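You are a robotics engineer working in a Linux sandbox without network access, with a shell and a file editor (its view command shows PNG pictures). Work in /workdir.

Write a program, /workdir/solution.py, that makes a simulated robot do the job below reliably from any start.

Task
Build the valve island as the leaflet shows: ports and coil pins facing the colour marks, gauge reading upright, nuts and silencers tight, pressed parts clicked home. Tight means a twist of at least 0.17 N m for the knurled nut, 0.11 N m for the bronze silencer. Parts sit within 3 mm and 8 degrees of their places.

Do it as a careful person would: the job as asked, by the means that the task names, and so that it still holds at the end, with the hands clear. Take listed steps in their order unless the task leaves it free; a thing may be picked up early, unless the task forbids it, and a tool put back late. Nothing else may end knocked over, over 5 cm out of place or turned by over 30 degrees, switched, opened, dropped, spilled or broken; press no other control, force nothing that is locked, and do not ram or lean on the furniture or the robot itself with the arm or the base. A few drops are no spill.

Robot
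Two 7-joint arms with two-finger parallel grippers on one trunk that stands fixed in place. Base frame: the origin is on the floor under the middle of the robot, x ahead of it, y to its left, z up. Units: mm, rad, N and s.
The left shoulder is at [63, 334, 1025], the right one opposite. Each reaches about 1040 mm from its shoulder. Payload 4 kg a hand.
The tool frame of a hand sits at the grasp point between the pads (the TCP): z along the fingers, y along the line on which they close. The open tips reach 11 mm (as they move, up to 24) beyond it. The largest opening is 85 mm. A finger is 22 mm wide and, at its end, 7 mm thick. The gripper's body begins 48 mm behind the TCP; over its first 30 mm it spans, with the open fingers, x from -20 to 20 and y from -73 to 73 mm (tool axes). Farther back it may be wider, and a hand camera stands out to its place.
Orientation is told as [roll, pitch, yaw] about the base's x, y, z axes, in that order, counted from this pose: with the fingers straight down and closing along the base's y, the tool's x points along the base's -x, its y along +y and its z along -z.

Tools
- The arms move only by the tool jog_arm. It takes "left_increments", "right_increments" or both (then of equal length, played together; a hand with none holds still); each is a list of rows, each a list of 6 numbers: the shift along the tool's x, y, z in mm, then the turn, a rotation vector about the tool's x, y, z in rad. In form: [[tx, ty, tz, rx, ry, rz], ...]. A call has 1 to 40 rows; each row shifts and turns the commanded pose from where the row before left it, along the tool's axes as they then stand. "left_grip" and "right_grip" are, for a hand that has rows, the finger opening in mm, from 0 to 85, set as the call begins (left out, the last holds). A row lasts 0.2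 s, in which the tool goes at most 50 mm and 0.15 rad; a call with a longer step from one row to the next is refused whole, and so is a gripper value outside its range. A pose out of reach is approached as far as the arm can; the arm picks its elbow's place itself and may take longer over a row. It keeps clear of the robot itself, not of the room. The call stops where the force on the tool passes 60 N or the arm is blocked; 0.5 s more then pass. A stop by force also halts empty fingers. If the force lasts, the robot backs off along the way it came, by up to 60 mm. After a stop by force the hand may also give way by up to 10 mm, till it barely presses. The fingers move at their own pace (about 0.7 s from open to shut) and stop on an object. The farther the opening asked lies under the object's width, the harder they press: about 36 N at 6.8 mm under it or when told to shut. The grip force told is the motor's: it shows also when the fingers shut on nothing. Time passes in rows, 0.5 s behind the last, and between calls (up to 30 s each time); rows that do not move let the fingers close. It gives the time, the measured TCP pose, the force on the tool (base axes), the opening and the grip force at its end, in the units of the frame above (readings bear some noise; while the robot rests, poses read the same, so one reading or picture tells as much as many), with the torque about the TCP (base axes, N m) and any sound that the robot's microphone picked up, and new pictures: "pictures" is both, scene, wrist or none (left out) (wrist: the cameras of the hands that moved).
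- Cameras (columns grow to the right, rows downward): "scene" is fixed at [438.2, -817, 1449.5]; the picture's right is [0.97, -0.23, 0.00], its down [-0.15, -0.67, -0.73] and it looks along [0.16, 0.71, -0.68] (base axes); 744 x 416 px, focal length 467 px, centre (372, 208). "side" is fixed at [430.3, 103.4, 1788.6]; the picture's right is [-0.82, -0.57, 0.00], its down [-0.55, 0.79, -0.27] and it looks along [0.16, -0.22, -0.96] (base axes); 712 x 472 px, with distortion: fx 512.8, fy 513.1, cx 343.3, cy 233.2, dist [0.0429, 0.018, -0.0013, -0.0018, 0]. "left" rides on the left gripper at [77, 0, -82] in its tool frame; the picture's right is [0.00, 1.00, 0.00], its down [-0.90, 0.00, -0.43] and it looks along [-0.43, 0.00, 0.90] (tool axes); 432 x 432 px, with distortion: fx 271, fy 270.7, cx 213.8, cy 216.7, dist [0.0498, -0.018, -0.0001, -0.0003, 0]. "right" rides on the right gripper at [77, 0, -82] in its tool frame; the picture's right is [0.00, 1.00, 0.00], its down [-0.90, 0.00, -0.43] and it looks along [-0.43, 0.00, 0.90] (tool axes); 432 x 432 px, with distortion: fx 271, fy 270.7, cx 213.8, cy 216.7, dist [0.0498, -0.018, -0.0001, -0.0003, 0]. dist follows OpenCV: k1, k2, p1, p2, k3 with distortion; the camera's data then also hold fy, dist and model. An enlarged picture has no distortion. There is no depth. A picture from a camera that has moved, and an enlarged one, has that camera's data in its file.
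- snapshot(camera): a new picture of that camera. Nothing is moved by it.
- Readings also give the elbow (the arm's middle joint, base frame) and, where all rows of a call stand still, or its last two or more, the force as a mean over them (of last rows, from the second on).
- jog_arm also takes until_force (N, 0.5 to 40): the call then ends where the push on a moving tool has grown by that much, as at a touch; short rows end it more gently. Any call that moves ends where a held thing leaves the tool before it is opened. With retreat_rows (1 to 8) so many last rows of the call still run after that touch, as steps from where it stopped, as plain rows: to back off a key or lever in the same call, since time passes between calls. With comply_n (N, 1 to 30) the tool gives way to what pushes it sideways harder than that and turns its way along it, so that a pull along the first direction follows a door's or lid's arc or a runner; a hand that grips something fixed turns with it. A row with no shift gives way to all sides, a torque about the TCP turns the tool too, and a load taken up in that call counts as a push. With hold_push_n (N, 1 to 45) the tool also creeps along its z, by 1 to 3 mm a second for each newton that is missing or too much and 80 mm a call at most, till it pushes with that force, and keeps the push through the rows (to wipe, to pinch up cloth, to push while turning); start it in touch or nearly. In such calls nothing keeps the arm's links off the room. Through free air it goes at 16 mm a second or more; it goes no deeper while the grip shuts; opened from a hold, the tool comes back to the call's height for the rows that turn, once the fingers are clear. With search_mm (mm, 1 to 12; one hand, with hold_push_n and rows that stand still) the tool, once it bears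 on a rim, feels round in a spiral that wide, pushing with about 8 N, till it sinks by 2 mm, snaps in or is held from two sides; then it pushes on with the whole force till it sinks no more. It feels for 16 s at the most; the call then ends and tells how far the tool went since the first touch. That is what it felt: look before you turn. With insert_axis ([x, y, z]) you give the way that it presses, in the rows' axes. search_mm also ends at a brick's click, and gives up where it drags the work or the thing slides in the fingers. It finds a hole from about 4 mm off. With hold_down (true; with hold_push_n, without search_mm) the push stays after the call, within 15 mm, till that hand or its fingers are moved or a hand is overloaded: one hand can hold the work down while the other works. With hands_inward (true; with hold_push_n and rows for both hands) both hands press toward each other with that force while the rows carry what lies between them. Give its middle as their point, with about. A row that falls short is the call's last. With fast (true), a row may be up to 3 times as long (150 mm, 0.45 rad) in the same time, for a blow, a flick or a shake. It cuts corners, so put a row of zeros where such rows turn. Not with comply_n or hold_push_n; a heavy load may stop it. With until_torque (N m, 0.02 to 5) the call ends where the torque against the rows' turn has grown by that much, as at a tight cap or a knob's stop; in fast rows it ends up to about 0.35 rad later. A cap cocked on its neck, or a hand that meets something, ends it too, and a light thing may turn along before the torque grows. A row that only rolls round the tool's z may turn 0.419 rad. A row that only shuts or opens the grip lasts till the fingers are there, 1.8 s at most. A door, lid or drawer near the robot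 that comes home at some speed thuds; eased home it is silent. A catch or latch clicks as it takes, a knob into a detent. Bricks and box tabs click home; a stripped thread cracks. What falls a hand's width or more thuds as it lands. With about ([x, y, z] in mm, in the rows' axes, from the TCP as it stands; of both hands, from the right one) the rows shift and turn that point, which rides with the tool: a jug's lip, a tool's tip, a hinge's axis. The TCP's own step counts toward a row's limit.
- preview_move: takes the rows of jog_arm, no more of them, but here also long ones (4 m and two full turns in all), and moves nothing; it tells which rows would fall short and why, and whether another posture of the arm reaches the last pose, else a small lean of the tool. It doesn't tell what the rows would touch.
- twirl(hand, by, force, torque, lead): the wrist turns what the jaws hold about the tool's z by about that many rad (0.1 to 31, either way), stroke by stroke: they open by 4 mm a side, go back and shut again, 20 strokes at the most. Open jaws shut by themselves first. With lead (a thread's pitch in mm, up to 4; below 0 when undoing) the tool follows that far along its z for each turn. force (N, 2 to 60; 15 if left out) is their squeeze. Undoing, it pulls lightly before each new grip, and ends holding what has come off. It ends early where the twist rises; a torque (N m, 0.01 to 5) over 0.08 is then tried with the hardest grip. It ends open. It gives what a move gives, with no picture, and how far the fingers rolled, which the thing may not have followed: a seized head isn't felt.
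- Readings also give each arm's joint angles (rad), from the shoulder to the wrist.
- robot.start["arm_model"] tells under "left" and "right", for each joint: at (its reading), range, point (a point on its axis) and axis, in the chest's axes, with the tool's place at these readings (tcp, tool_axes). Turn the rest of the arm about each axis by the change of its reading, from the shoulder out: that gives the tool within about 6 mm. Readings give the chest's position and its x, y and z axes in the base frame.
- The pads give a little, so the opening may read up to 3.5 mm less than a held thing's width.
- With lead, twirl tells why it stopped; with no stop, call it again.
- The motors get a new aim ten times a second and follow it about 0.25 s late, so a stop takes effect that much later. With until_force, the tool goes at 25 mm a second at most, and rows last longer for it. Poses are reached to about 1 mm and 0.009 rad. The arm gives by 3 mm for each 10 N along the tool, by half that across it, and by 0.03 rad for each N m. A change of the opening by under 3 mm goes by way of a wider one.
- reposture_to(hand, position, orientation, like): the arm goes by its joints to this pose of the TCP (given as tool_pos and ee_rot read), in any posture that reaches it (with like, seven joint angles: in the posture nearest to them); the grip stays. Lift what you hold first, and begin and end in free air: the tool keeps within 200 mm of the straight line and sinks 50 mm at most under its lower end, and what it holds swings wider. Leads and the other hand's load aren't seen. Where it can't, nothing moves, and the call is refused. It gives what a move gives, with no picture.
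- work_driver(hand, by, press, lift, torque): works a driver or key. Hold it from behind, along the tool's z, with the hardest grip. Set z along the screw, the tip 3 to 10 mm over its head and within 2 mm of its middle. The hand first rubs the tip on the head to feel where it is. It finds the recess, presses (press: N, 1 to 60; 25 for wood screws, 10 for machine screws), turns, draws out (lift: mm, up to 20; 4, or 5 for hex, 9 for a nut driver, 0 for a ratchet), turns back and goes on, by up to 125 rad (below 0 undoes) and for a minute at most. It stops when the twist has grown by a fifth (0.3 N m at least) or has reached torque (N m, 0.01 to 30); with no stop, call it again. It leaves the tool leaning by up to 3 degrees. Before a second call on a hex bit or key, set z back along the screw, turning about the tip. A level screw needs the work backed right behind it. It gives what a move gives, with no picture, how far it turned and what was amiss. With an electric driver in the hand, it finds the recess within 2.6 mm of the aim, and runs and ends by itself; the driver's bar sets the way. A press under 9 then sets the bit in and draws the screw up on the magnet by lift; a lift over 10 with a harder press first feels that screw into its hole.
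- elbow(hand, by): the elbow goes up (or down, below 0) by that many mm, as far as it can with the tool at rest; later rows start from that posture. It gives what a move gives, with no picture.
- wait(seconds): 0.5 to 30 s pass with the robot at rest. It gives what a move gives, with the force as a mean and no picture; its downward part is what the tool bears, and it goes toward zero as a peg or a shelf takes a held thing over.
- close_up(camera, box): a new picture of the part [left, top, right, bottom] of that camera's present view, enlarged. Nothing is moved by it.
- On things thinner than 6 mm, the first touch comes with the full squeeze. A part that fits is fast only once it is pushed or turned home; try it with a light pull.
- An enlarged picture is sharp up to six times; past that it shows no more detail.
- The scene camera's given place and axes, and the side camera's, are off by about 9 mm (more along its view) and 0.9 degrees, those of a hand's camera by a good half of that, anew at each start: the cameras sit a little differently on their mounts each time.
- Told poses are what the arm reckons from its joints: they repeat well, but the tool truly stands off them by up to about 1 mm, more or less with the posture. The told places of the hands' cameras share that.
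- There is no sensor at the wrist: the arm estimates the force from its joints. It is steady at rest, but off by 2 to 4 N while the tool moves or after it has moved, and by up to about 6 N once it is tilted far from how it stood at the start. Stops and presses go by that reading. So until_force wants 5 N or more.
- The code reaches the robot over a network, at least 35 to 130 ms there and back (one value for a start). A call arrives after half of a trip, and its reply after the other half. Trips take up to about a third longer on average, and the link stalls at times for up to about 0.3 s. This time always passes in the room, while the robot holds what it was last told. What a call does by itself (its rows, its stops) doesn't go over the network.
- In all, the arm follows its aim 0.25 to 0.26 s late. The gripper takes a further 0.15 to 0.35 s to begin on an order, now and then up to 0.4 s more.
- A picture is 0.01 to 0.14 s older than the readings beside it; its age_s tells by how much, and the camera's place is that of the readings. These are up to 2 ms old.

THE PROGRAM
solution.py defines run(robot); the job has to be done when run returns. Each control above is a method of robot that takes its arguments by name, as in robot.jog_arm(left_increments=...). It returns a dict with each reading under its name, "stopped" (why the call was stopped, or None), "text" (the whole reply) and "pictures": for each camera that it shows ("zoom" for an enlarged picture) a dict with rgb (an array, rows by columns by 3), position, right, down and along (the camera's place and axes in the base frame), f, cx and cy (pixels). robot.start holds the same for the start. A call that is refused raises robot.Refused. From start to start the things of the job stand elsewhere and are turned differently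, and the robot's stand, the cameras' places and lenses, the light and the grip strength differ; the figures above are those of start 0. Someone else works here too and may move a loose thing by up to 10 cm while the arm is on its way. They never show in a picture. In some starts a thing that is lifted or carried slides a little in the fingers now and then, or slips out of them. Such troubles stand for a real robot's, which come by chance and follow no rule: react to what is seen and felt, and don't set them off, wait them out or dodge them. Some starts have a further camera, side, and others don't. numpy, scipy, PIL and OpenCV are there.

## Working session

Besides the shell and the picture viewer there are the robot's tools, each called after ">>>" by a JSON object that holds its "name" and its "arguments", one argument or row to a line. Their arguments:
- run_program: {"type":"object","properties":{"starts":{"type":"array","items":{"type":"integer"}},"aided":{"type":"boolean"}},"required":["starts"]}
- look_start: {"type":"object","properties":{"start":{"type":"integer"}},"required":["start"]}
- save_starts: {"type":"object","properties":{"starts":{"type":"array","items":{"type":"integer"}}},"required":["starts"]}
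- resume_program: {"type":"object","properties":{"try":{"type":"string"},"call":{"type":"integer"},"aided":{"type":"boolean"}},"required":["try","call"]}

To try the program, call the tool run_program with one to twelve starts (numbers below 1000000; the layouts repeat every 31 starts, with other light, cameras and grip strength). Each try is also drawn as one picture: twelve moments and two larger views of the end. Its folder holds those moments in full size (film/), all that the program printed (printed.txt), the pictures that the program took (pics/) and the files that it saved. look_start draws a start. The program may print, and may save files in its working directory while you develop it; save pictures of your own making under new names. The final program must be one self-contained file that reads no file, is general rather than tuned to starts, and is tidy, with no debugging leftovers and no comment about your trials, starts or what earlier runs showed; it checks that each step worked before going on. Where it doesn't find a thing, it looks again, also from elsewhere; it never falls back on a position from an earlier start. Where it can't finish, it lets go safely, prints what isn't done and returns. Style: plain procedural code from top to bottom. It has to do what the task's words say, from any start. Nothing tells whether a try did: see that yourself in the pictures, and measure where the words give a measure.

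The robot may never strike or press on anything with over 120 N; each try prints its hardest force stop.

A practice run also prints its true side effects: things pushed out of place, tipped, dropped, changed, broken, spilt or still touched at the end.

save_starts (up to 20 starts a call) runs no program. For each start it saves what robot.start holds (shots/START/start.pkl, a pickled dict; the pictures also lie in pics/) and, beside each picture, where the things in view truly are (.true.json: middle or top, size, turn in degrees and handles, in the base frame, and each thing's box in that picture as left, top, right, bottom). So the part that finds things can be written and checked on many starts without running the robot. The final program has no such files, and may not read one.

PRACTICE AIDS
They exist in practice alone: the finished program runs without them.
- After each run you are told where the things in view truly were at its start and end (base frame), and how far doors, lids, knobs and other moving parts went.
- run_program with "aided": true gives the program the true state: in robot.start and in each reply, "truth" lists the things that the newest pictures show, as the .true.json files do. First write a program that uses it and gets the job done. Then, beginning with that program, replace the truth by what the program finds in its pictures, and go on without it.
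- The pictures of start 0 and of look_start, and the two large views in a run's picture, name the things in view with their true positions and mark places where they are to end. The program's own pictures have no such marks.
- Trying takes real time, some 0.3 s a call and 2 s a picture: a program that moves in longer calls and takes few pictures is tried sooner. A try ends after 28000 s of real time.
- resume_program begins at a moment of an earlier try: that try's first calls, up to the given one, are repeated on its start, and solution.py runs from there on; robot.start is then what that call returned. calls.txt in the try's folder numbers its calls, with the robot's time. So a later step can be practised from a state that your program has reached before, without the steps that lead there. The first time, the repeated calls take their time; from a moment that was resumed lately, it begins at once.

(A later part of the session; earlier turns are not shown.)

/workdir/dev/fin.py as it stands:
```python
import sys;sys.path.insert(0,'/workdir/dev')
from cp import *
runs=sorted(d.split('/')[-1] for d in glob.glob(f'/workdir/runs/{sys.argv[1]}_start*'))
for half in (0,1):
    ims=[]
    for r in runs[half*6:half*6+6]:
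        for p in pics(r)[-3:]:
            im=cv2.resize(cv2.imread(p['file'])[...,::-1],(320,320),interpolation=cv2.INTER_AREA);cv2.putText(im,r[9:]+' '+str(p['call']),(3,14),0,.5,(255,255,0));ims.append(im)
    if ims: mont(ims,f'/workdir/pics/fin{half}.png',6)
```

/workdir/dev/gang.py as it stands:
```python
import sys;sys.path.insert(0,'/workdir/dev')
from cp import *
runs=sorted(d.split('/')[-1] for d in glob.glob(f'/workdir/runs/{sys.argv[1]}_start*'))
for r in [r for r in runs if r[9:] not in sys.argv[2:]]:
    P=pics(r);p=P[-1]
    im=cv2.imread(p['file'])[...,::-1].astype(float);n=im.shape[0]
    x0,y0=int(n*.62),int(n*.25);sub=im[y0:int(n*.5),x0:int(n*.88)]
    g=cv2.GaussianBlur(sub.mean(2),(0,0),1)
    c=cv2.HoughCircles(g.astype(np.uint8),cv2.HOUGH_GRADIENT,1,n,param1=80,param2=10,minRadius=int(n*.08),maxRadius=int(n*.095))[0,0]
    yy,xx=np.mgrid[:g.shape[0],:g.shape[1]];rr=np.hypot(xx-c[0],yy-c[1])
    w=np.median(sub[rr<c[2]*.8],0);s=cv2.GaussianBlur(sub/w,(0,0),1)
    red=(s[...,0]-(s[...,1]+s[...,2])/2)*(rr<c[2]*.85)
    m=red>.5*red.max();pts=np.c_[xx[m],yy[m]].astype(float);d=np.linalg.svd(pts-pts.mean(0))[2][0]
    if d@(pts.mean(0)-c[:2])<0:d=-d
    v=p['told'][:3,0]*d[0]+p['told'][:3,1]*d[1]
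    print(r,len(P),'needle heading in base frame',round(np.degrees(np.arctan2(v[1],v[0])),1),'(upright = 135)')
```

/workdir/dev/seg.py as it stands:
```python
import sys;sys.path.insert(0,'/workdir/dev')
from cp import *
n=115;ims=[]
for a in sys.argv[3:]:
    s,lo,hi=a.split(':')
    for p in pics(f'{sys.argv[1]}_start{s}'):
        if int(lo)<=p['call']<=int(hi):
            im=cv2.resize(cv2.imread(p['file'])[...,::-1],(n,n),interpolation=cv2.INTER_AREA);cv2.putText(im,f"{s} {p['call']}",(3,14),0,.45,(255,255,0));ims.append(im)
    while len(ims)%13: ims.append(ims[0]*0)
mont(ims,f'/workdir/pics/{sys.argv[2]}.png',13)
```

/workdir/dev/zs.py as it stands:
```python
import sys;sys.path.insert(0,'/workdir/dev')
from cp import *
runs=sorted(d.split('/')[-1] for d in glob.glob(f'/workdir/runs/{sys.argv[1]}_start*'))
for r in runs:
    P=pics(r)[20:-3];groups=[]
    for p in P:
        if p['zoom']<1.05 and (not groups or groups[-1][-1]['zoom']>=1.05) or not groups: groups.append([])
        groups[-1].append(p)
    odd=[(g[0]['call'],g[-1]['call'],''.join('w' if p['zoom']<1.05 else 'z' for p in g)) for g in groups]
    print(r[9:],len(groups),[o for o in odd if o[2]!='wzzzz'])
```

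>>> {"name": "run_program", "arguments": {
  "starts": [868000,868002,868004,868008,868011,868013,868014,868017,868020,868022,868025,868028]
}}

```text
start 868000: the program ran to its end; ended at 1239 s after 738 calls; force stops 0; side effects: none; picture: runs/068_start868000/film.png
truly, at the start (base frame, mm): solenoid coil middle [629.0, -87.0, 755.0], turned 36.0 degrees; solenoid coil middle [588.0, 8.0, 755.0], turned -8.0 degrees; solenoid coil middle [705.0, -51.0, 755.0], turned 1.0 degrees; solenoid coil middle [608.0, -329.0, 755.0], turned 146.0 degrees; red valve middle [551.0, 256.0, 775.0], turned 1.0 degrees; knurled nut middle [599.0, 90.0, 747.0], turned -144.0 degrees; yellow valve middle [757.0, 208.0, 775.0], turned -78.0 degrees; knurled nut middle [827.0, -303.0, 747.0], turned 104.0 degrees; green valve middle [657.0, 256.0, 775.0], turned -27.0 degrees; knurled nut middle [577.0, -220.0, 747.0], turned -6.0 degrees; blue valve middle [864.0, 210.0, 775.0], turned -128.0 degrees; knurled nut middle [688.0, -126.0, 747.0], turned -78.0 degrees; blanking plate middle [573.0, -452.0, 748.0], turned 67.0 degrees; bronze silencer middle [664.0, -446.0, 762.0], turned 87.0 degrees; bronze silencer middle [526.0, -331.0, 762.0], turned 21.0 degrees; air coupling middle [572.0, -139.0, 766.0], turned -69.0 degrees
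truly, at the end (base frame, mm): solenoid coil middle [770.0, 28.0, 819.0], turned -91.0 degrees; solenoid coil middle [769.0, 82.0, 819.0], turned -91.0 degrees; solenoid coil middle [770.0, -80.0, 819.0], turned -90.0 degrees; solenoid coil middle [770.0, -25.0, 819.0], turned -91.0 degrees; red valve middle [764.0, 82.0, 811.0], turned -90.0 degrees; knurled nut middle [776.0, 82.0, 842.0], turned -112.0 degrees; yellow valve middle [764.0, 28.0, 811.0], turned -90.0 degrees; knurled nut middle [776.0, -80.0, 842.0], turned 50.0 degrees; green valve middle [764.0, -26.0, 811.0], turned -90.0 degrees; knurled nut middle [776.0, 28.0, 842.0], turned 39.0 degrees; blue valve middle [764.0, -80.0, 811.0], turned -90.0 degrees; knurled nut middle [776.0, -26.0, 842.0], turned -101.0 degrees; blanking plate middle [768.0, -134.0, 784.0], turned 90.0 degrees; bronze silencer middle [742.0, -188.0, 790.0], turned 116.0 degrees; bronze silencer middle [794.0, -188.0, 790.0], turned 14.0 degrees; air coupling middle [738.0, -246.0, 790.0], turned -100.0 degrees
The valve island is built.

start 868002: the program ran to its end; ended at 1086 s after 603 calls; force stops 0; side effects: none; picture: runs/068_start868002/film.png
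truly, at the start (base frame, mm): solenoid coil middle [628.0, 328.0, 755.0], turned -66.0 degrees; solenoid coil middle [471.0, 124.0, 755.0], turned 134.0 degrees; solenoid coil middle [570.0, -61.0, 755.0], turned 44.0 degrees; solenoid coil middle [564.0, 137.0, 755.0], turned -151.0 degrees; red valve middle [490.0, 209.0, 775.0], turned 179.0 degrees; knurled nut middle [451.0, -157.0, 747.0], turned 88.0 degrees; yellow valve middle [672.0, 469.0, 775.0], turned 88.0 degrees; knurled nut middle [568.0, -126.0, 747.0], turned 70.0 degrees; green valve middle [719.0, 280.0, 775.0], turned -22.0 degrees; knurled nut middle [581.0, -435.0, 747.0], turned -49.0 degrees; blue valve middle [531.0, 39.0, 775.0], turned -118.0 degrees; knurled nut middle [734.0, -85.0, 747.0], turned -8.0 degrees; blanking plate middle [546.0, -325.0, 748.0], turned 43.0 degrees; bronze silencer middle [544.0, -127.0, 762.0], turned 175.0 degrees; bronze silencer middle [585.0, -247.0, 762.0], turned 57.0 degrees; air coupling middle [484.0, -430.0, 766.0], turned 57.0 degrees
truly, at the end (base frame, mm): solenoid coil middle [669.0, 128.0, 819.0], turned -90.0 degrees; solenoid coil middle [669.0, 74.0, 819.0], turned -90.0 degrees; solenoid coil middle [670.0, 20.0, 819.0], turned -90.0 degrees; solenoid coil middle [670.0, 182.0, 819.0], turned -90.0 degrees; red valve middle [664.0, 182.0, 811.0], turned -90.0 degrees; knurled nut middle [676.0, 182.0, 842.0], turned 138.0 degrees; yellow valve middle [664.0, 128.0, 811.0], turned -90.0 degrees; knurled nut middle [676.0, 74.0, 842.0], turned 110.0 degrees; green valve middle [664.0, 74.0, 811.0], turned -90.0 degrees; knurled nut middle [676.0, 128.0, 842.0], turned -29.0 degrees; blue valve middle [664.0, 20.0, 811.0], turned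 -90.0 degrees; knurled nut middle [676.0, 20.0, 842.0], turned 71.0 degrees; blanking plate middle [668.0, -34.0, 784.0], turned -90.0 degrees; bronze silencer middle [642.0, -88.0, 790.0], turned -174.0 degrees; bronze silencer middle [694.0, -88.0, 790.0], turned 67.0 degrees; air coupling middle [639.0, -145.0, 791.0], turned 67.0 degrees
The valve island is built.

start 868004: the program ran to its end; ended at 1104 s after 636 calls; force stops 0; side effects: none; picture: runs/068_start868004/film.png
truly, at the start (base frame, mm): solenoid coil middle [902.0, 262.0, 755.0], turned 163.0 degrees; solenoid coil middle [507.0, 272.0, 755.0], turned 100.0 degrees; solenoid coil middle [581.0, -261.0, 755.0], turned -106.0 degrees; solenoid coil middle [721.0, 222.0, 755.0], turned -140.0 degrees; red valve middle [555.0, 72.0, 775.0], turned 48.0 degrees; knurled nut middle [596.0, -85.0, 747.0], turned 9.0 degrees; yellow valve middle [566.0, 182.0, 775.0], turned 59.0 degrees; knurled nut middle [493.0, -332.0, 747.0], turned -75.0 degrees; green valve middle [609.0, 361.0, 775.0], turned 78.0 degrees; knurled nut middle [861.0, -426.0, 747.0], turned -63.0 degrees; blue valve middle [649.0, 63.0, 775.0], turned 3.0 degrees; knurled nut middle [737.0, -488.0, 747.0], turned -98.0 degrees; blanking plate middle [651.0, -454.0, 748.0], turned 172.0 degrees; bronze silencer middle [564.0, -394.0, 762.0], turned -65.0 degrees; bronze silencer middle [710.0, -239.0, 762.0], turned -110.0 degrees; air coupling middle [530.0, -92.0, 766.0], turned 17.0 degrees
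truly, at the end (base frame, mm): solenoid coil middle [719.0, -30.0, 819.0], turned -91.0 degrees; solenoid coil middle [720.0, 78.0, 819.0], turned -91.0 degrees; solenoid coil middle [720.0, 24.0, 819.0], turned -90.0 degrees; solenoid coil middle [720.0, 132.0, 819.0], turned -90.0 degrees; red valve middle [714.0, 132.0, 811.0], turned -90.0 degrees; knurled nut middle [726.0, 132.0, 842.0], turned 62.0 degrees; yellow valve middle [714.0, 78.0, 811.0], turned -90.0 degrees; knurled nut middle [726.0, 78.0, 842.0], turned -92.0 degrees; green valve middle [714.0, 24.0, 811.0], turned -90.0 degrees; knurled nut middle [726.0, -30.0, 842.0], turned -22.0 degrees; blue valve middle [714.0, -30.0, 811.0], turned -90.0 degrees; knurled nut middle [726.0, 24.0, 842.0], turned -90.0 degrees; blanking plate middle [718.0, -84.0, 784.0], turned 90.0 degrees; bronze silencer middle [744.0, -138.0, 790.0], turned -65.0 degrees; bronze silencer middle [692.0, -138.0, 790.0], turned -130.0 degrees; air coupling middle [689.0, -196.0, 790.0], turned -13.0 degrees
The valve island is built.

start 868008: the program ran to its end; ended at 1286 s after 714 calls; force stops 0; side effects: none; picture: runs/068_start868008/film.png
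truly, at the start (base frame, mm): solenoid coil middle [510.0, 254.0, 755.0], turned 151.0 degrees; solenoid coil middle [656.0, 341.0, 755.0], turned -95.0 degrees; solenoid coil middle [599.0, -70.0, 755.0], turned -129.0 degrees; solenoid coil middle [578.0, -128.0, 755.0], turned -14.0 degrees; red valve middle [617.0, -9.0, 775.0], turned 108.0 degrees; knurled nut middle [572.0, -349.0, 747.0], turned 91.0 degrees; yellow valve middle [657.0, 229.0, 775.0], turned -1.0 degrees; knurled nut middle [505.0, -329.0, 747.0], turned 119.0 degrees; green valve middle [787.0, 180.0, 775.0], turned 163.0 degrees; knurled nut middle [672.0, -562.0, 747.0], turned 163.0 degrees; blue valve middle [557.0, 69.0, 775.0], turned 36.0 degrees; knurled nut middle [625.0, -149.0, 747.0], turned 87.0 degrees; blanking plate middle [792.0, -559.0, 748.0], turned -148.0 degrees; bronze silencer middle [847.0, -473.0, 762.0], turned 153.0 degrees; bronze silencer middle [740.0, -299.0, 751.0], turned 14.0 degrees; air coupling middle [608.0, -200.0, 751.0], turned -100.0 degrees
truly, at the end (base frame, mm): solenoid coil middle [720.0, -80.0, 819.0], turned -91.0 degrees; solenoid coil middle [720.0, 27.0, 819.0], turned -91.0 degrees; solenoid coil middle [719.0, 82.0, 819.0], turned -91.0 degrees; solenoid coil middle [720.0, -26.0, 819.0], turned -91.0 degrees; red valve middle [714.0, 82.0, 811.0], turned -90.0 degrees; knurled nut middle [726.0, -80.0, 842.0], turned 72.0 degrees; yellow valve middle [714.0, 28.0, 811.0], turned -90.0 degrees; knurled nut middle [726.0, 28.0, 842.0], turned 96.0 degrees; green valve middle [714.0, -26.0, 811.0], turned -90.0 degrees; knurled nut middle [726.0, -26.0, 842.0], turned 72.0 degrees; blue valve middle [714.0, -80.0, 811.0], turned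 -90.0 degrees; knurled nut middle [726.0, 82.0, 842.0], turned 114.0 degrees; blanking plate middle [718.0, -134.0, 784.0], turned -90.0 degrees; bronze silencer middle [744.0, -188.0, 790.0], turned -135.0 degrees; bronze silencer middle [692.0, -188.0, 790.0], turned -87.0 degrees; air coupling middle [689.0, -246.0, 790.0], turned 77.0 degrees
The valve island is built.

start 868011: the program ran to its end; ended at 1048 s after 564 calls; force stops 0; side effects: none; picture: runs/068_start868011/film.png
truly, at the start (base frame, mm): solenoid coil middle [583.0, 86.0, 755.0], turned 58.0 degrees; solenoid coil middle [608.0, 157.0, 755.0], turned -62.0 degrees; solenoid coil middle [462.0, 174.0, 755.0], turned 171.0 degrees; solenoid coil middle [668.0, 167.0, 755.0], turned 42.0 degrees; red valve middle [535.0, 270.0, 775.0], turned -104.0 degrees; knurled nut middle [557.0, -324.0, 747.0], turned 165.0 degrees; yellow valve middle [723.0, 308.0, 775.0], turned -127.0 degrees; knurled nut middle [570.0, -271.0, 747.0], turned -10.0 degrees; green valve middle [756.0, 230.0, 775.0], turned 89.0 degrees; knurled nut middle [698.0, -527.0, 747.0], turned -18.0 degrees; blue valve middle [501.0, 353.0, 775.0], turned 162.0 degrees; knurled nut middle [787.0, -502.0, 747.0], turned 116.0 degrees; blanking plate middle [481.0, -110.0, 748.0], turned -139.0 degrees; bronze silencer middle [455.0, -178.0, 762.0], turned 123.0 degrees; bronze silencer middle [454.0, -334.0, 762.0], turned 99.0 degrees; air coupling middle [694.0, -322.0, 766.0], turned 150.0 degrees
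truly, at the end (base frame, mm): solenoid coil middle [669.0, -26.0, 819.0], turned -90.0 degrees; solenoid coil middle [670.0, 27.0, 819.0], turned -90.0 degrees; solenoid coil middle [670.0, 82.0, 819.0], turned -90.0 degrees; solenoid coil middle [670.0, -80.0, 819.0], turned -91.0 degrees; red valve middle [664.0, 82.0, 811.0], turned -90.0 degrees; knurled nut middle [676.0, -26.0, 842.0], turned 154.0 degrees; yellow valve middle [664.0, 28.0, 811.0], turned -90.0 degrees; knurled nut middle [676.0, 82.0, 842.0], turned -26.0 degrees; green valve middle [664.0, -26.0, 811.0], turned -90.0 degrees; knurled nut middle [676.0, 28.0, 842.0], turned 8.0 degrees; blue valve middle [664.0, -80.0, 811.0], turned -90.0 degrees; knurled nut middle [676.0, -80.0, 842.0], turned 164.0 degrees; blanking plate middle [668.0, -134.0, 784.0], turned 90.0 degrees; bronze silencer middle [694.0, -188.0, 790.0], turned 113.0 degrees; bronze silencer middle [642.0, -188.0, 790.0], turned 119.0 degrees; air coupling middle [639.0, -245.0, 790.0], turned 159.0 degrees
The valve island is built.

start 868013: the program ran to its end; ended at 1194 s after 669 calls; force stops 0; side effects: none; picture: runs/068_start868013/film.png
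truly, at the start (base frame, mm): solenoid coil middle [655.0, 249.0, 755.0], turned 85.0 degrees; solenoid coil middle [575.0, -235.0, 755.0], turned -153.0 degrees; solenoid coil middle [637.0, 139.0, 755.0], turned -174.0 degrees; solenoid coil middle [585.0, -443.0, 755.0], turned -104.0 degrees; red valve middle [744.0, 167.0, 775.0], turned 92.0 degrees; knurled nut middle [555.0, -90.0, 747.0], turned 57.0 degrees; yellow valve middle [789.0, 260.0, 775.0], turned 138.0 degrees; knurled nut middle [534.0, -368.0, 747.0], turned -31.0 degrees; green valve middle [598.0, 381.0, 775.0], turned 22.0 degrees; knurled nut middle [599.0, -37.0, 747.0], turned -149.0 degrees; blue valve middle [521.0, 34.0, 775.0], turned -156.0 degrees; knurled nut middle [654.0, -81.0, 747.0], turned 60.0 degrees; blanking plate middle [894.0, -416.0, 748.0], turned -25.0 degrees; bronze silencer middle [789.0, -330.0, 762.0], turned -15.0 degrees; bronze silencer middle [534.0, -436.0, 762.0], turned -90.0 degrees; air coupling middle [654.0, -263.0, 766.0], turned 162.0 degrees
truly, at the end (base frame, mm): solenoid coil middle [719.0, -80.0, 819.0], turned -90.0 degrees; solenoid coil middle [719.0, -26.0, 819.0], turned -91.0 degrees; solenoid coil middle [719.0, 82.0, 819.0], turned -91.0 degrees; solenoid coil middle [720.0, 27.0, 819.0], turned -90.0 degrees; red valve middle [714.0, 82.0, 811.0], turned -90.0 degrees; knurled nut middle [726.0, 82.0, 842.0], turned 110.0 degrees; yellow valve middle [714.0, 28.0, 811.0], turned -90.0 degrees; knurled nut middle [726.0, -26.0, 842.0], turned -24.0 degrees; green valve middle [714.0, -26.0, 811.0], turned -90.0 degrees; knurled nut middle [726.0, 28.0, 842.0], turned -114.0 degrees; blue valve middle [714.0, -80.0, 811.0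], turned -90.0 degrees; knurled nut middle [726.0, -80.0, 842.0], turned 115.0 degrees; blanking plate middle [718.0, -134.0, 784.0], turned 90.0 degrees; bronze silencer middle [692.0, -188.0, 790.0], turned 15.0 degrees; bronze silencer middle [744.0, -188.0, 790.0], turned -69.0 degrees; air coupling middle [689.0, -246.0, 791.0], turned -156.0 degrees
The valve island is built.

start 868014: the program ran to its end; ended at 1138 s after 610 calls; force stops 0; side effects: none; picture: runs/068_start868014/film.png
truly, at the start (base frame, mm): solenoid coil middle [628.0, 56.0, 755.0], turned 78.0 degrees; solenoid coil middle [532.0, -360.0, 755.0], turned 0.0 degrees; solenoid coil middle [584.0, -296.0, 755.0], turned 180.0 degrees; solenoid coil middle [499.0, 58.0, 755.0], turned -166.0 degrees; red valve middle [603.0, 131.0, 775.0], turned 75.0 degrees; knurled nut middle [544.0, -309.0, 747.0], turned 4.0 degrees; yellow valve middle [596.0, 248.0, 775.0], turned -67.0 degrees; knurled nut middle [556.0, -545.0, 747.0], turned 149.0 degrees; green valve middle [772.0, 324.0, 775.0], turned 131.0 degrees; knurled nut middle [582.0, -48.0, 747.0], turned -95.0 degrees; blue valve middle [807.0, 163.0, 775.0], turned -77.0 degrees; knurled nut middle [554.0, -446.0, 747.0], turned 80.0 degrees; blanking plate middle [638.0, -394.0, 748.0], turned -58.0 degrees; bronze silencer middle [640.0, -203.0, 762.0], turned -24.0 degrees; bronze silencer middle [609.0, -553.0, 762.0], turned -93.0 degrees; air coupling middle [890.0, -380.0, 751.0], turned -85.0 degrees
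truly, at the end (base frame, mm): solenoid coil middle [719.0, -130.0, 819.0], turned -90.0 degrees; solenoid coil middle [720.0, -76.0, 819.0], turned -90.0 degrees; solenoid coil middle [719.0, -22.0, 819.0], turned -90.0 degrees; solenoid coil middle [720.0, 32.0, 819.0], turned -90.0 degrees; red valve middle [714.0, 32.0, 811.0], turned -90.0 degrees; knurled nut middle [726.0, -22.0, 842.0], turned -7.0 degrees; yellow valve middle [714.0, -22.0, 811.0], turned -90.0 degrees; knurled nut middle [726.0, -130.0, 842.0], turned 147.0 degrees; green valve middle [714.0, -76.0, 811.0], turned -90.0 degrees; knurled nut middle [726.0, 32.0, 842.0], turned -60.0 degrees; blue valve middle [714.0, -130.0, 811.0], turned -90.0 degrees; knurled nut middle [726.0, -76.0, 842.0], turned 68.0 degrees; blanking plate middle [718.0, -184.0, 784.0], turned -90.0 degrees; bronze silencer middle [692.0, -238.0, 790.0], turned 6.0 degrees; bronze silencer middle [744.0, -238.0, 790.0], turned -53.0 degrees; air coupling middle [688.0, -296.0, 790.0], turned -24.0 degrees
The valve island is built.

start 868017: the program ran to its end; ended at 997 s after 561 calls; force stops 0; side effects: none; picture: runs/068_start868017/film.png
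truly, at the start (base frame, mm): solenoid coil middle [460.0, 29.0, 755.0], turned 131.0 degrees; solenoid coil middle [569.0, 451.0, 755.0], turned 131.0 degrees; solenoid coil middle [648.0, 195.0, 755.0], turned 136.0 degrees; solenoid coil middle [471.0, -66.0, 755.0], turned -2.0 degrees; red valve middle [741.0, 323.0, 775.0], turned -34.0 degrees; knurled nut middle [548.0, -166.0, 747.0], turned -2.0 degrees; yellow valve middle [506.0, 228.0, 775.0], turned 147.0 degrees; knurled nut middle [430.0, -203.0, 747.0], turned 90.0 degrees; green valve middle [420.0, 326.0, 775.0], turned -155.0 degrees; knurled nut middle [400.0, 32.0, 747.0], turned -127.0 degrees; blue valve middle [427.0, 193.0, 775.0], turned -13.0 degrees; knurled nut middle [794.0, -291.0, 747.0], turned -128.0 degrees; blanking plate middle [506.0, -272.0, 748.0], turned 179.0 degrees; bronze silencer middle [520.0, -462.0, 762.0], turned -53.0 degrees; bronze silencer middle [622.0, -244.0, 762.0], turned 71.0 degrees; air coupling middle [478.0, -355.0, 766.0], turned -41.0 degrees
truly, at the end (base frame, mm): solenoid coil middle [620.0, 132.0, 819.0], turned -90.0 degrees; solenoid coil middle [620.0, -30.0, 819.0], turned -90.0 degrees; solenoid coil middle [620.0, 24.0, 819.0], turned -90.0 degrees; solenoid coil middle [619.0, 78.0, 819.0], turned -90.0 degrees; red valve middle [614.0, 132.0, 811.0], turned -90.0 degrees; knurled nut middle [626.0, 24.0, 842.0], turned 32.0 degrees; yellow valve middle [614.0, 78.0, 811.0], turned -90.0 degrees; knurled nut middle [626.0, 78.0, 842.0], turned 70.0 degrees; green valve middle [614.0, 24.0, 811.0], turned -90.0 degrees; knurled nut middle [626.0, 132.0, 842.0], turned -91.0 degrees; blue valve middle [614.0, -30.0, 811.0], turned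 -90.0 degrees; knurled nut middle [626.0, -30.0, 842.0], turned -105.0 degrees; blanking plate middle [618.0, -84.0, 784.0], turned 90.0 degrees; bronze silencer middle [644.0, -138.0, 790.0], turned -13.0 degrees; bronze silencer middle [592.0, -138.0, 790.0], turned 61.0 degrees; air coupling middle [589.0, -195.0, 790.0], turned -42.0 degrees
The valve island is built.

start 868020: the program ran to its end; ended at 967 s after 553 calls; force stops 0; side effects: none; picture: runs/068_start868020/film.png
truly, at the start (base frame, mm): solenoid coil middle [425.0, 72.0, 755.0], turned 125.0 degrees; solenoid coil middle [397.0, 215.0, 755.0], turned -107.0 degrees; solenoid coil middle [431.0, -187.0, 755.0], turned 177.0 degrees; solenoid coil middle [537.0, -177.0, 755.0], turned 115.0 degrees; red valve middle [437.0, 343.0, 775.0], turned -153.0 degrees; knurled nut middle [419.0, -118.0, 747.0], turned -84.0 degrees; yellow valve middle [651.0, 390.0, 775.0], turned -113.0 degrees; knurled nut middle [480.0, -275.0, 747.0], turned 94.0 degrees; green valve middle [516.0, 7.0, 775.0], turned 172.0 degrees; knurled nut middle [462.0, -377.0, 747.0], turned 109.0 degrees; blue valve middle [514.0, 180.0, 775.0], turned 22.0 degrees; knurled nut middle [525.0, -398.0, 747.0], turned -16.0 degrees; blanking plate middle [509.0, -91.0, 748.0], turned 148.0 degrees; bronze silencer middle [426.0, -72.0, 762.0], turned -70.0 degrees; bronze silencer middle [414.0, -390.0, 762.0], turned -48.0 degrees; air coupling middle [427.0, -314.0, 766.0], turned -75.0 degrees
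truly, at the end (base frame, mm): solenoid coil middle [620.0, 132.0, 819.0], turned -90.0 degrees; solenoid coil middle [620.0, 78.0, 819.0], turned -91.0 degrees; solenoid coil middle [620.0, 24.0, 819.0], turned -91.0 degrees; solenoid coil middle [619.0, -30.0, 819.0], turned -89.0 degrees; red valve middle [614.0, 132.0, 811.0], turned -90.0 degrees; knurled nut middle [626.0, 132.0, 842.0], turned -51.0 degrees; yellow valve middle [614.0, 78.0, 811.0], turned -90.0 degrees; knurled nut middle [626.0, 78.0, 842.0], turned 75.0 degrees; green valve middle [614.0, 24.0, 811.0], turned -90.0 degrees; knurled nut middle [626.0, -30.0, 842.0], turned 91.0 degrees; blue valve middle [614.0, -30.0, 811.0], turned -90.0 degrees; knurled nut middle [626.0, 24.0, 842.0], turned -16.0 degrees; blanking plate middle [618.0, -84.0, 784.0], turned 90.0 degrees; bronze silencer middle [592.0, -138.0, 790.0], turned -70.0 degrees; bronze silencer middle [644.0, -138.0, 790.0], turned -28.0 degrees; air coupling middle [588.0, -196.0, 790.0], turned -85.0 degrees
The valve island is built.

start 868022: the program ran to its end; ended at 998 s after 581 calls; force stops 0; side effects: none; picture: runs/068_start868022/film.png
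truly, at the start (base frame, mm): solenoid coil middle [535.0, -187.0, 755.0], turned 90.0 degrees; solenoid coil middle [622.0, 252.0, 755.0], turned 93.0 degrees; solenoid coil middle [498.0, 211.0, 755.0], turned -43.0 degrees; solenoid coil middle [467.0, -36.0, 755.0], turned -68.0 degrees; red valve middle [705.0, 306.0, 775.0], turned -66.0 degrees; knurled nut middle [735.0, -25.0, 747.0], turned -1.0 degrees; yellow valve middle [469.0, 111.0, 775.0], turned -151.0 degrees; knurled nut middle [784.0, -281.0, 747.0], turned 102.0 degrees; green valve middle [705.0, 200.0, 775.0], turned 152.0 degrees; knurled nut middle [550.0, -415.0, 747.0], turned 154.0 degrees; blue valve middle [575.0, 10.0, 775.0], turned -96.0 degrees; knurled nut middle [591.0, -202.0, 747.0], turned -170.0 degrees; blanking plate middle [468.0, -102.0, 748.0], turned -44.0 degrees; bronze silencer middle [473.0, -387.0, 762.0], turned 125.0 degrees; bronze silencer middle [702.0, -323.0, 762.0], turned -19.0 degrees; air coupling middle [561.0, -52.0, 766.0], turned 70.0 degrees
truly, at the end (base frame, mm): solenoid coil middle [670.0, -26.0, 819.0], turned -90.0 degrees; solenoid coil middle [669.0, -80.0, 819.0], turned -90.0 degrees; solenoid coil middle [669.0, 29.0, 819.0], turned -91.0 degrees; solenoid coil middle [670.0, 82.0, 819.0], turned -91.0 degrees; red valve middle [664.0, 82.0, 811.0], turned -90.0 degrees; knurled nut middle [676.0, 28.0, 842.0], turned 27.0 degrees; yellow valve middle [664.0, 28.0, 811.0], turned -90.0 degrees; knurled nut middle [676.0, -80.0, 842.0], turned 139.0 degrees; green valve middle [664.0, -26.0, 811.0], turned -89.0 degrees; knurled nut middle [676.0, 82.0, 842.0], turned 161.0 degrees; blue valve middle [664.0, -80.0, 811.0], turned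 -90.0 degrees; knurled nut middle [676.0, -26.0, 842.0], turned -142.0 degrees; blanking plate middle [668.0, -134.0, 784.0], turned -90.0 degrees; bronze silencer middle [694.0, -188.0, 790.0], turned 135.0 degrees; bronze silencer middle [642.0, -188.0, 790.0], turned -19.0 degrees; air coupling middle [639.0, -245.0, 791.0], turned 50.0 degrees
The valve island is built.

start 868025: the program ran to its end; ended at 1133 s after 616 calls; force stops 0; side effects: none; picture: runs/068_start868025/film.png
truly, at the start (base frame, mm): solenoid coil middle [445.0, 89.0, 755.0], turned -116.0 degrees; solenoid coil middle [459.0, -122.0, 755.0], turned -51.0 degrees; solenoid coil middle [608.0, 315.0, 755.0], turned -34.0 degrees; solenoid coil middle [522.0, 3.0, 755.0], turned 96.0 degrees; red valve middle [426.0, 263.0, 775.0], turned 50.0 degrees; knurled nut middle [419.0, -367.0, 747.0], turned 62.0 degrees; yellow valve middle [577.0, 230.0, 775.0], turned 95.0 degrees; knurled nut middle [520.0, -163.0, 747.0], turned 6.0 degrees; green valve middle [733.0, 204.0, 775.0], turned -103.0 degrees; knurled nut middle [766.0, -410.0, 747.0], turned 145.0 degrees; blue valve middle [794.0, 294.0, 775.0], turned 164.0 degrees; knurled nut middle [391.0, -250.0, 747.0], turned -66.0 degrees; blanking plate middle [538.0, -284.0, 748.0], turned -16.0 degrees; bronze silencer middle [503.0, -207.0, 762.0], turned 84.0 degrees; bronze silencer middle [724.0, -355.0, 762.0], turned 155.0 degrees; air coupling middle [744.0, -307.0, 766.0], turned 58.0 degrees
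truly, at the end (base frame, mm): solenoid coil middle [620.0, 132.0, 819.0], turned -91.0 degrees; solenoid coil middle [620.0, 77.0, 819.0], turned -90.0 degrees; solenoid coil middle [619.0, 24.0, 819.0], turned -90.0 degrees; solenoid coil middle [619.0, -30.0, 819.0], turned -90.0 degrees; red valve middle [614.0, 132.0, 811.0], turned -90.0 degrees; knurled nut middle [626.0, 78.0, 842.0], turned 64.0 degrees; yellow valve middle [614.0, 78.0, 811.0], turned -90.0 degrees; knurled nut middle [626.0, 132.0, 842.0], turned 36.0 degrees; green valve middle [614.0, 24.0, 811.0], turned -90.0 degrees; knurled nut middle [626.0, -30.0, 842.0], turned 174.0 degrees; blue valve middle [614.0, -30.0, 811.0], turned -90.0 degrees; knurled nut middle [626.0, 24.0, 842.0], turned -84.0 degrees; blanking plate middle [618.0, -84.0, 784.0], turned 90.0 degrees; bronze silencer middle [644.0, -138.0, 790.0], turned 103.0 degrees; bronze silencer middle [592.0, -138.0, 790.0], turned -135.0 degrees; air coupling middle [589.0, -195.0, 790.0], turned 77.0 degrees
The valve island is built.

start 868028: the program ran to its end; ended at 1143 s after 665 calls; force stops 0; side effects: none; picture: runs/068_start868028/film.png
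truly, at the start (base frame, mm): solenoid coil middle [486.0, 22.0, 755.0], turned 70.0 degrees; solenoid coil middle [517.0, 198.0, 755.0], turned -40.0 degrees; solenoid coil middle [703.0, 291.0, 755.0], turned 88.0 degrees; solenoid coil middle [606.0, 8.0, 755.0], turned -17.0 degrees; red valve middle [527.0, 371.0, 775.0], turned -149.0 degrees; knurled nut middle [636.0, -110.0, 747.0], turned -139.0 degrees; yellow valve middle [796.0, 318.0, 775.0], turned -38.0 degrees; knurled nut middle [659.0, -195.0, 747.0], turned 54.0 degrees; green valve middle [644.0, 424.0, 775.0], turned 8.0 degrees; knurled nut middle [697.0, -431.0, 747.0], turned -158.0 degrees; blue valve middle [632.0, 227.0, 775.0], turned 138.0 degrees; knurled nut middle [857.0, -246.0, 747.0], turned 124.0 degrees; blanking plate middle [604.0, -311.0, 748.0], turned -143.0 degrees; bronze silencer middle [781.0, -382.0, 762.0], turned 81.0 degrees; bronze silencer middle [483.0, -94.0, 762.0], turned -159.0 degrees; air coupling middle [584.0, -205.0, 766.0], turned -136.0 degrees
truly, at the end (base frame, mm): solenoid coil middle [720.0, 128.0, 819.0], turned -91.0 degrees; solenoid coil middle [720.0, 182.0, 819.0], turned -90.0 degrees; solenoid coil middle [719.0, 20.0, 819.0], turned -90.0 degrees; solenoid coil middle [719.0, 74.0, 819.0], turned -90.0 degrees; red valve middle [714.0, 182.0, 811.0], turned -90.0 degrees; knurled nut middle [726.0, 182.0, 842.0], turned -144.0 degrees; yellow valve middle [714.0, 128.0, 811.0], turned -90.0 degrees; knurled nut middle [726.0, 20.0, 842.0], turned 84.0 degrees; green valve middle [714.0, 74.0, 811.0], turned -90.0 degrees; knurled nut middle [726.0, 74.0, 842.0], turned -147.0 degrees; blue valve middle [714.0, 20.0, 811.0],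 turned -90.0 degrees; knurled nut middle [726.0, 128.0, 842.0], turned 130.0 degrees; blanking plate middle [718.0, -34.0, 784.0], turned 90.0 degrees; bronze silencer middle [692.0, -88.0, 790.0], turned -178.0 degrees; bronze silencer middle [744.0, -88.0, 790.0], turned 171.0 degrees; air coupling middle [688.0, -146.0, 790.0], turned -136.0 degrees
The valve island is built.
```

```bash
cd /workdir; python3 dev/fin.py 068; python3 dev/gang.py 068 | awk '{printf "%s %s; ",substr($1,10),$8}'; echo; python3 dev/zs.py 068; cmp solution.py runs/068_start868028/solution.py && echo "same file as run"
```

```text
868000 132.8; 868002 136.1; 868004 133.9; 868008 134.8; 868011 134.7; 868013 133.6; 868014 135.0; 868017 136.3; 868020 136.0; 868022 134.7; 868025 133.1; 868028 134.3; 
868000 24 [(47, 73, 'wwzzzz'), (98, 102, 'wzz'), (109, 116, 'wwzz'), (123, 144, 'wwzzzz'), (148, 152, 'wzz'), (159, 166, 'wwzz'), (173, 195, 'wwzzzz'), (320, 330, 'wzzz'), (678, 702, 'wzzzzz')]
868002 18 [(48, 70, 'wwzzzz'), (396, 404, 'wzzz'), (545, 567, 'wzzzzz')]
868004 19 [(47, 68, 'wwzzzz'), (158, 159, 'wz'), (223, 232, 'wzzz'), (574, 597, 'wzzzzz')]
868008 25 [(47, 55, 'wwzz'), (62, 83, 'wwzzzz'), (231, 235, 'wzz'), (242, 260, 'wwzzzz'), (378, 382, 'wzz'), (389, 448, 'wwzzzz'), (549, 550, 'wz'), (558, 566, 'wzzz'), (573, 624, 'wzzzzz'), (627, 631, 'wzz'), (634, 635, 'wz'), (638, 646, 'wzzz'), (653, 675, 'wzzzzz')]
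868011 19 [(47, 69, 'wwzzzz'), (93, 101, 'wzzz'), (238, 246, 'wzzz'), (508, 528, 'wzzzzz')]
868013 20 [(47, 59, 'wwzzz'), (88, 97, 'wzzz'), (253, 261, 'wzzz'), (592, 618, 'wzzzzz')]
868014 21 [(47, 68, 'wwzzzz'), (91, 99, 'wzzz'), (192, 196, 'wzz'), (237, 245, 'wzzz'), (539, 559, 'wzzzzz'), (562, 563, 'wz')]
868017 17 [(48, 74, 'wwzzzz'), (500, 521, 'wzzzzz')]
868020 17 [(48, 74, 'wwzzzz'), (493, 516, 'wzzzzz')]
868022 18 [(47, 58, 'wwzzz'), (518, 540, 'wzzzzz')]
868025 18 [(48, 70, 'wwzzzz'), (115, 123, 'wzzz'), (555, 580, 'wzzzzz')]
868028 19 [(47, 69, 'wwzzzz'), (361, 365, 'wzz'), (449, 450, 'wz'), (610, 629, 'wzzzzz')]
same file as run
```

View /workdir/pics/fin0.png

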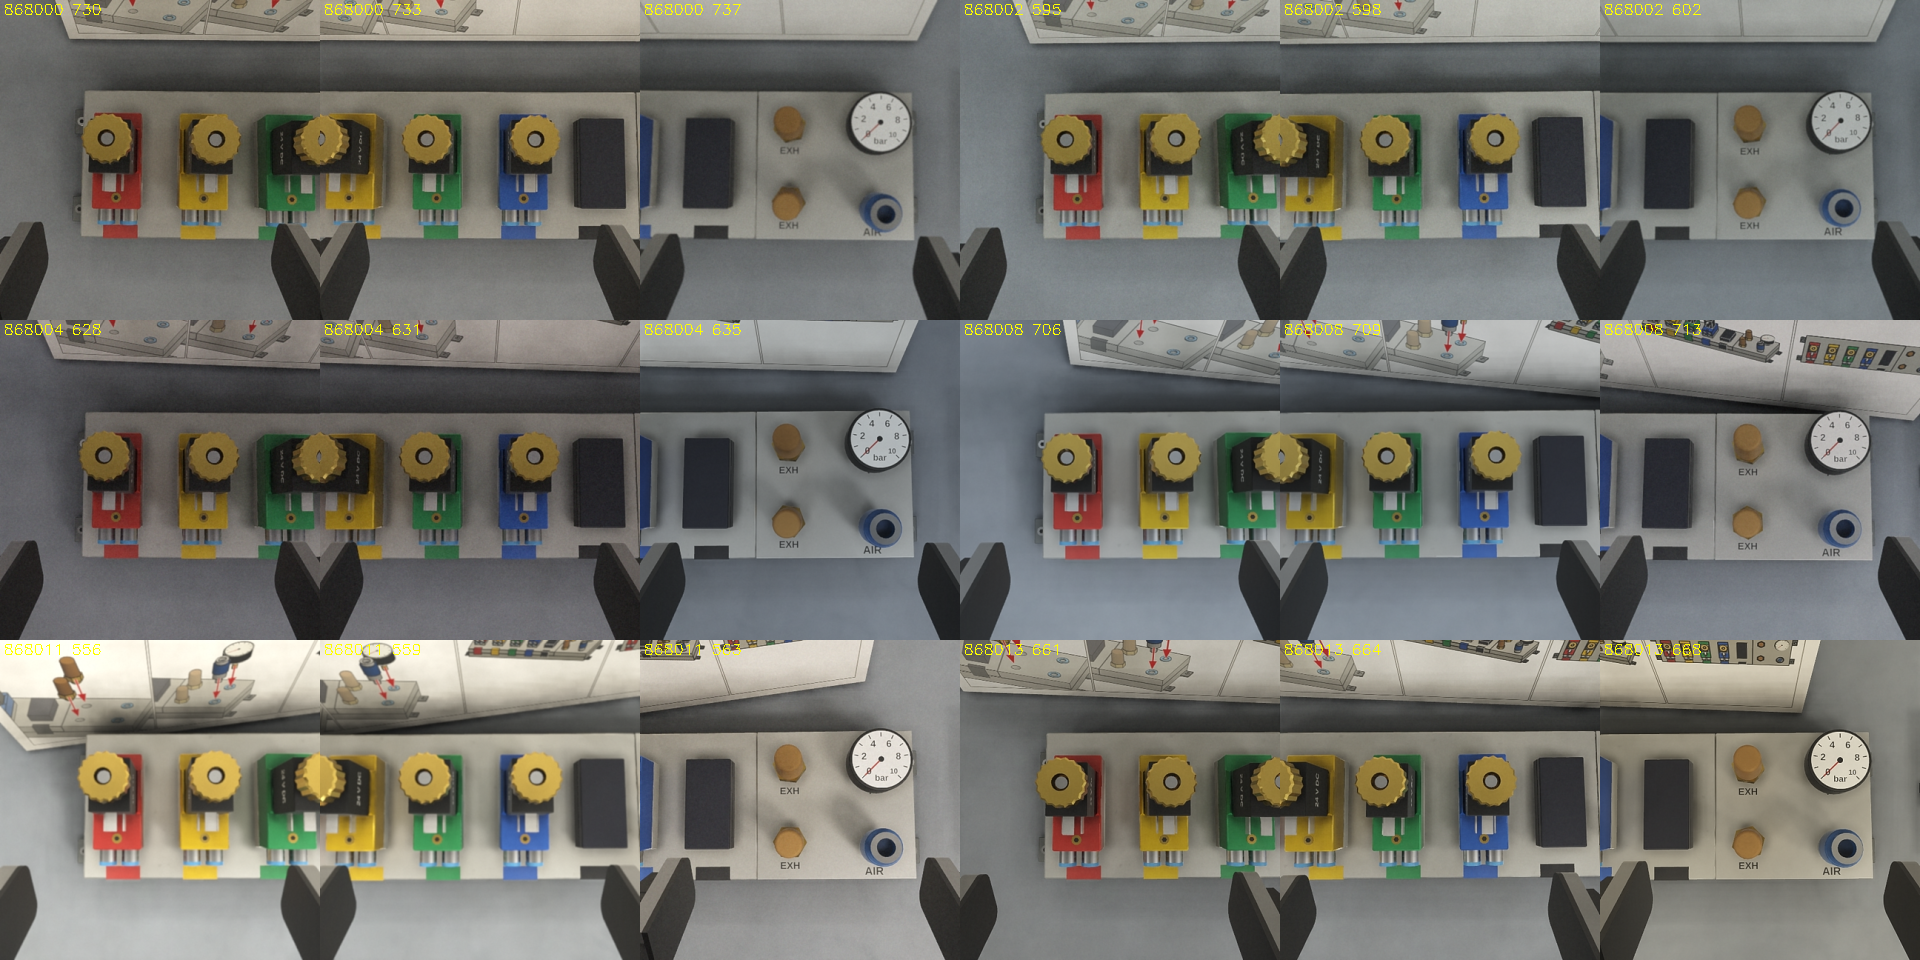

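View /workdir/pics/fin1.png

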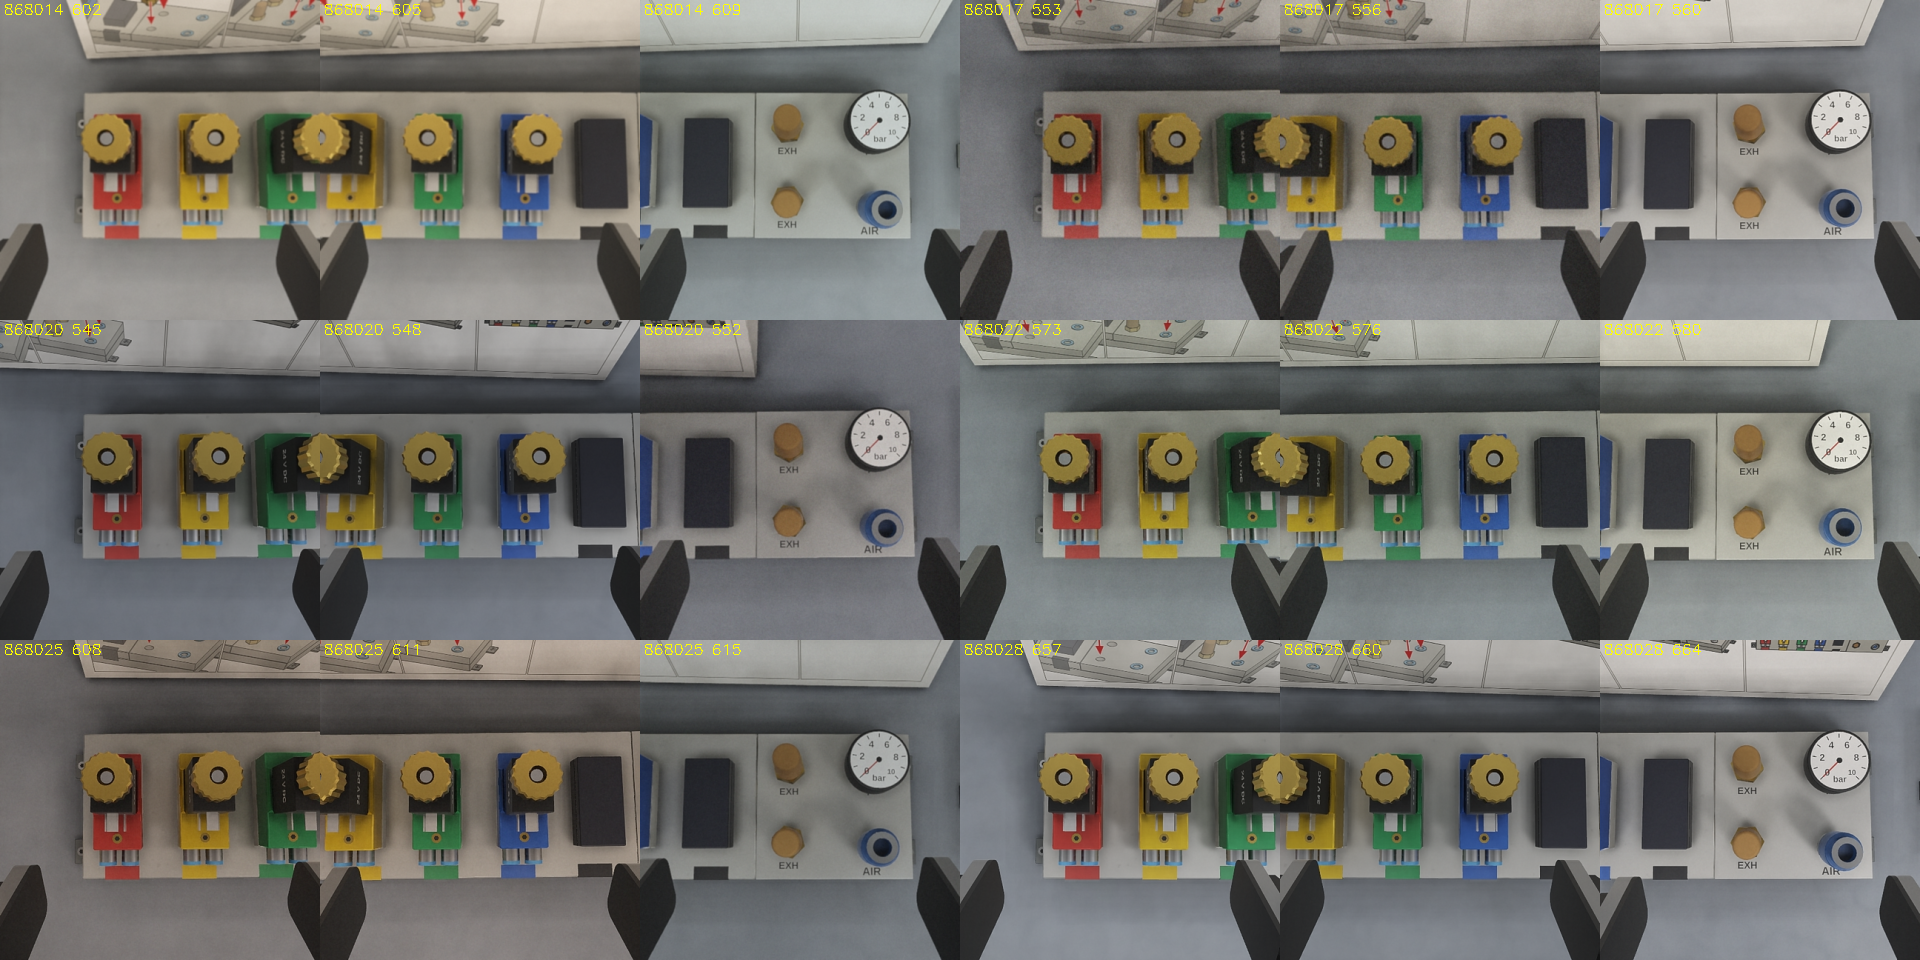

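```bash
cd /workdir; python3 dev/seg.py 068 a 868000:98:180 868008:51:68 868008:231:250 868008:378:396 868008:573:636 868014:192:204 868028:361:372
```

```text
(no output)
```

View /workdir/pics/a.png

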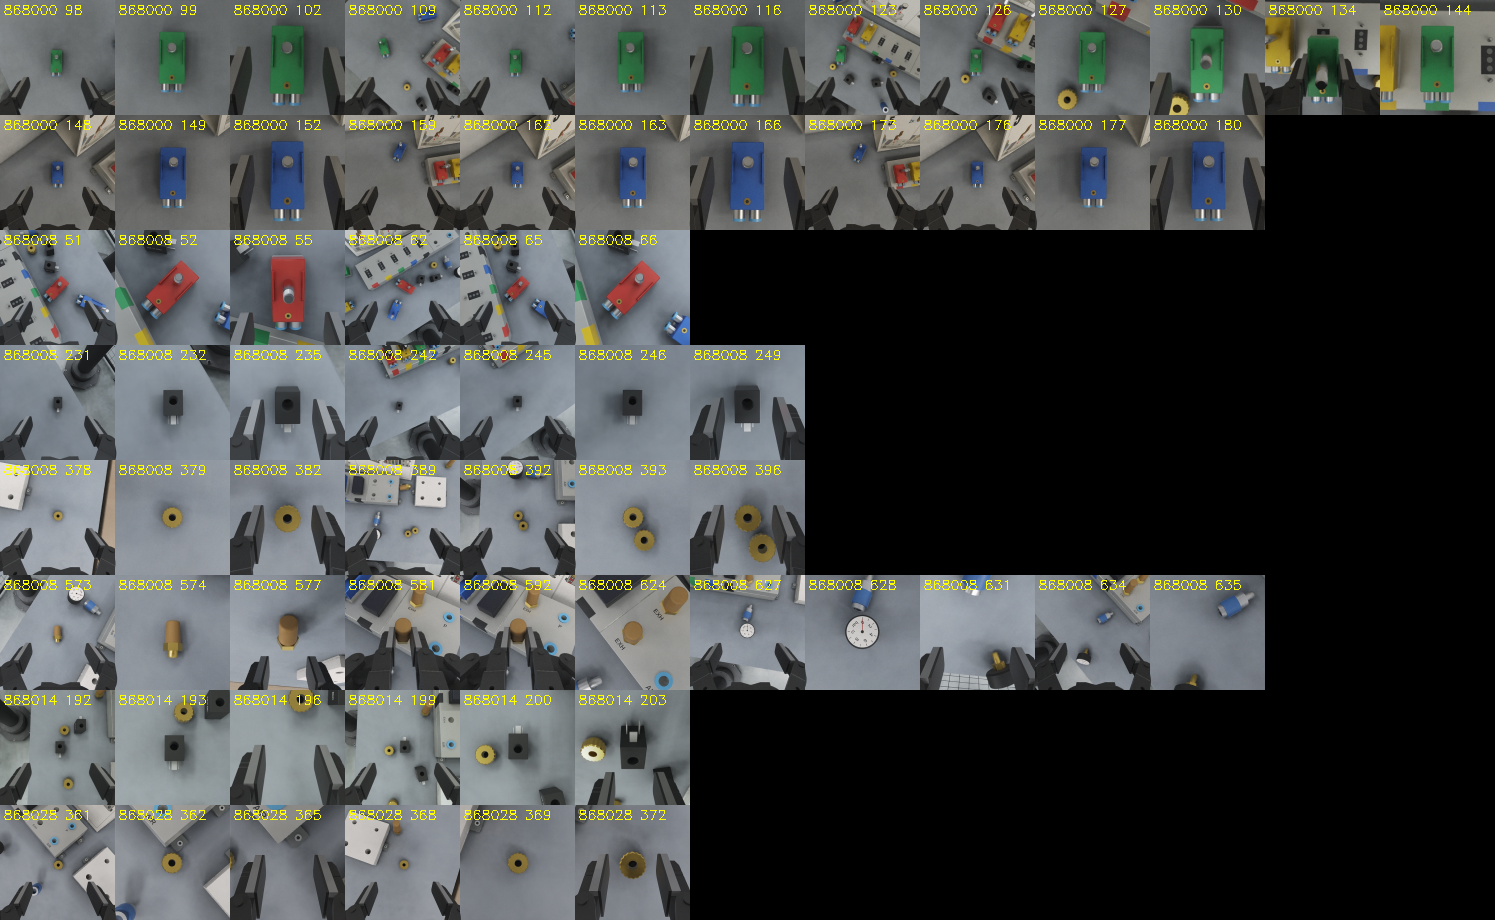

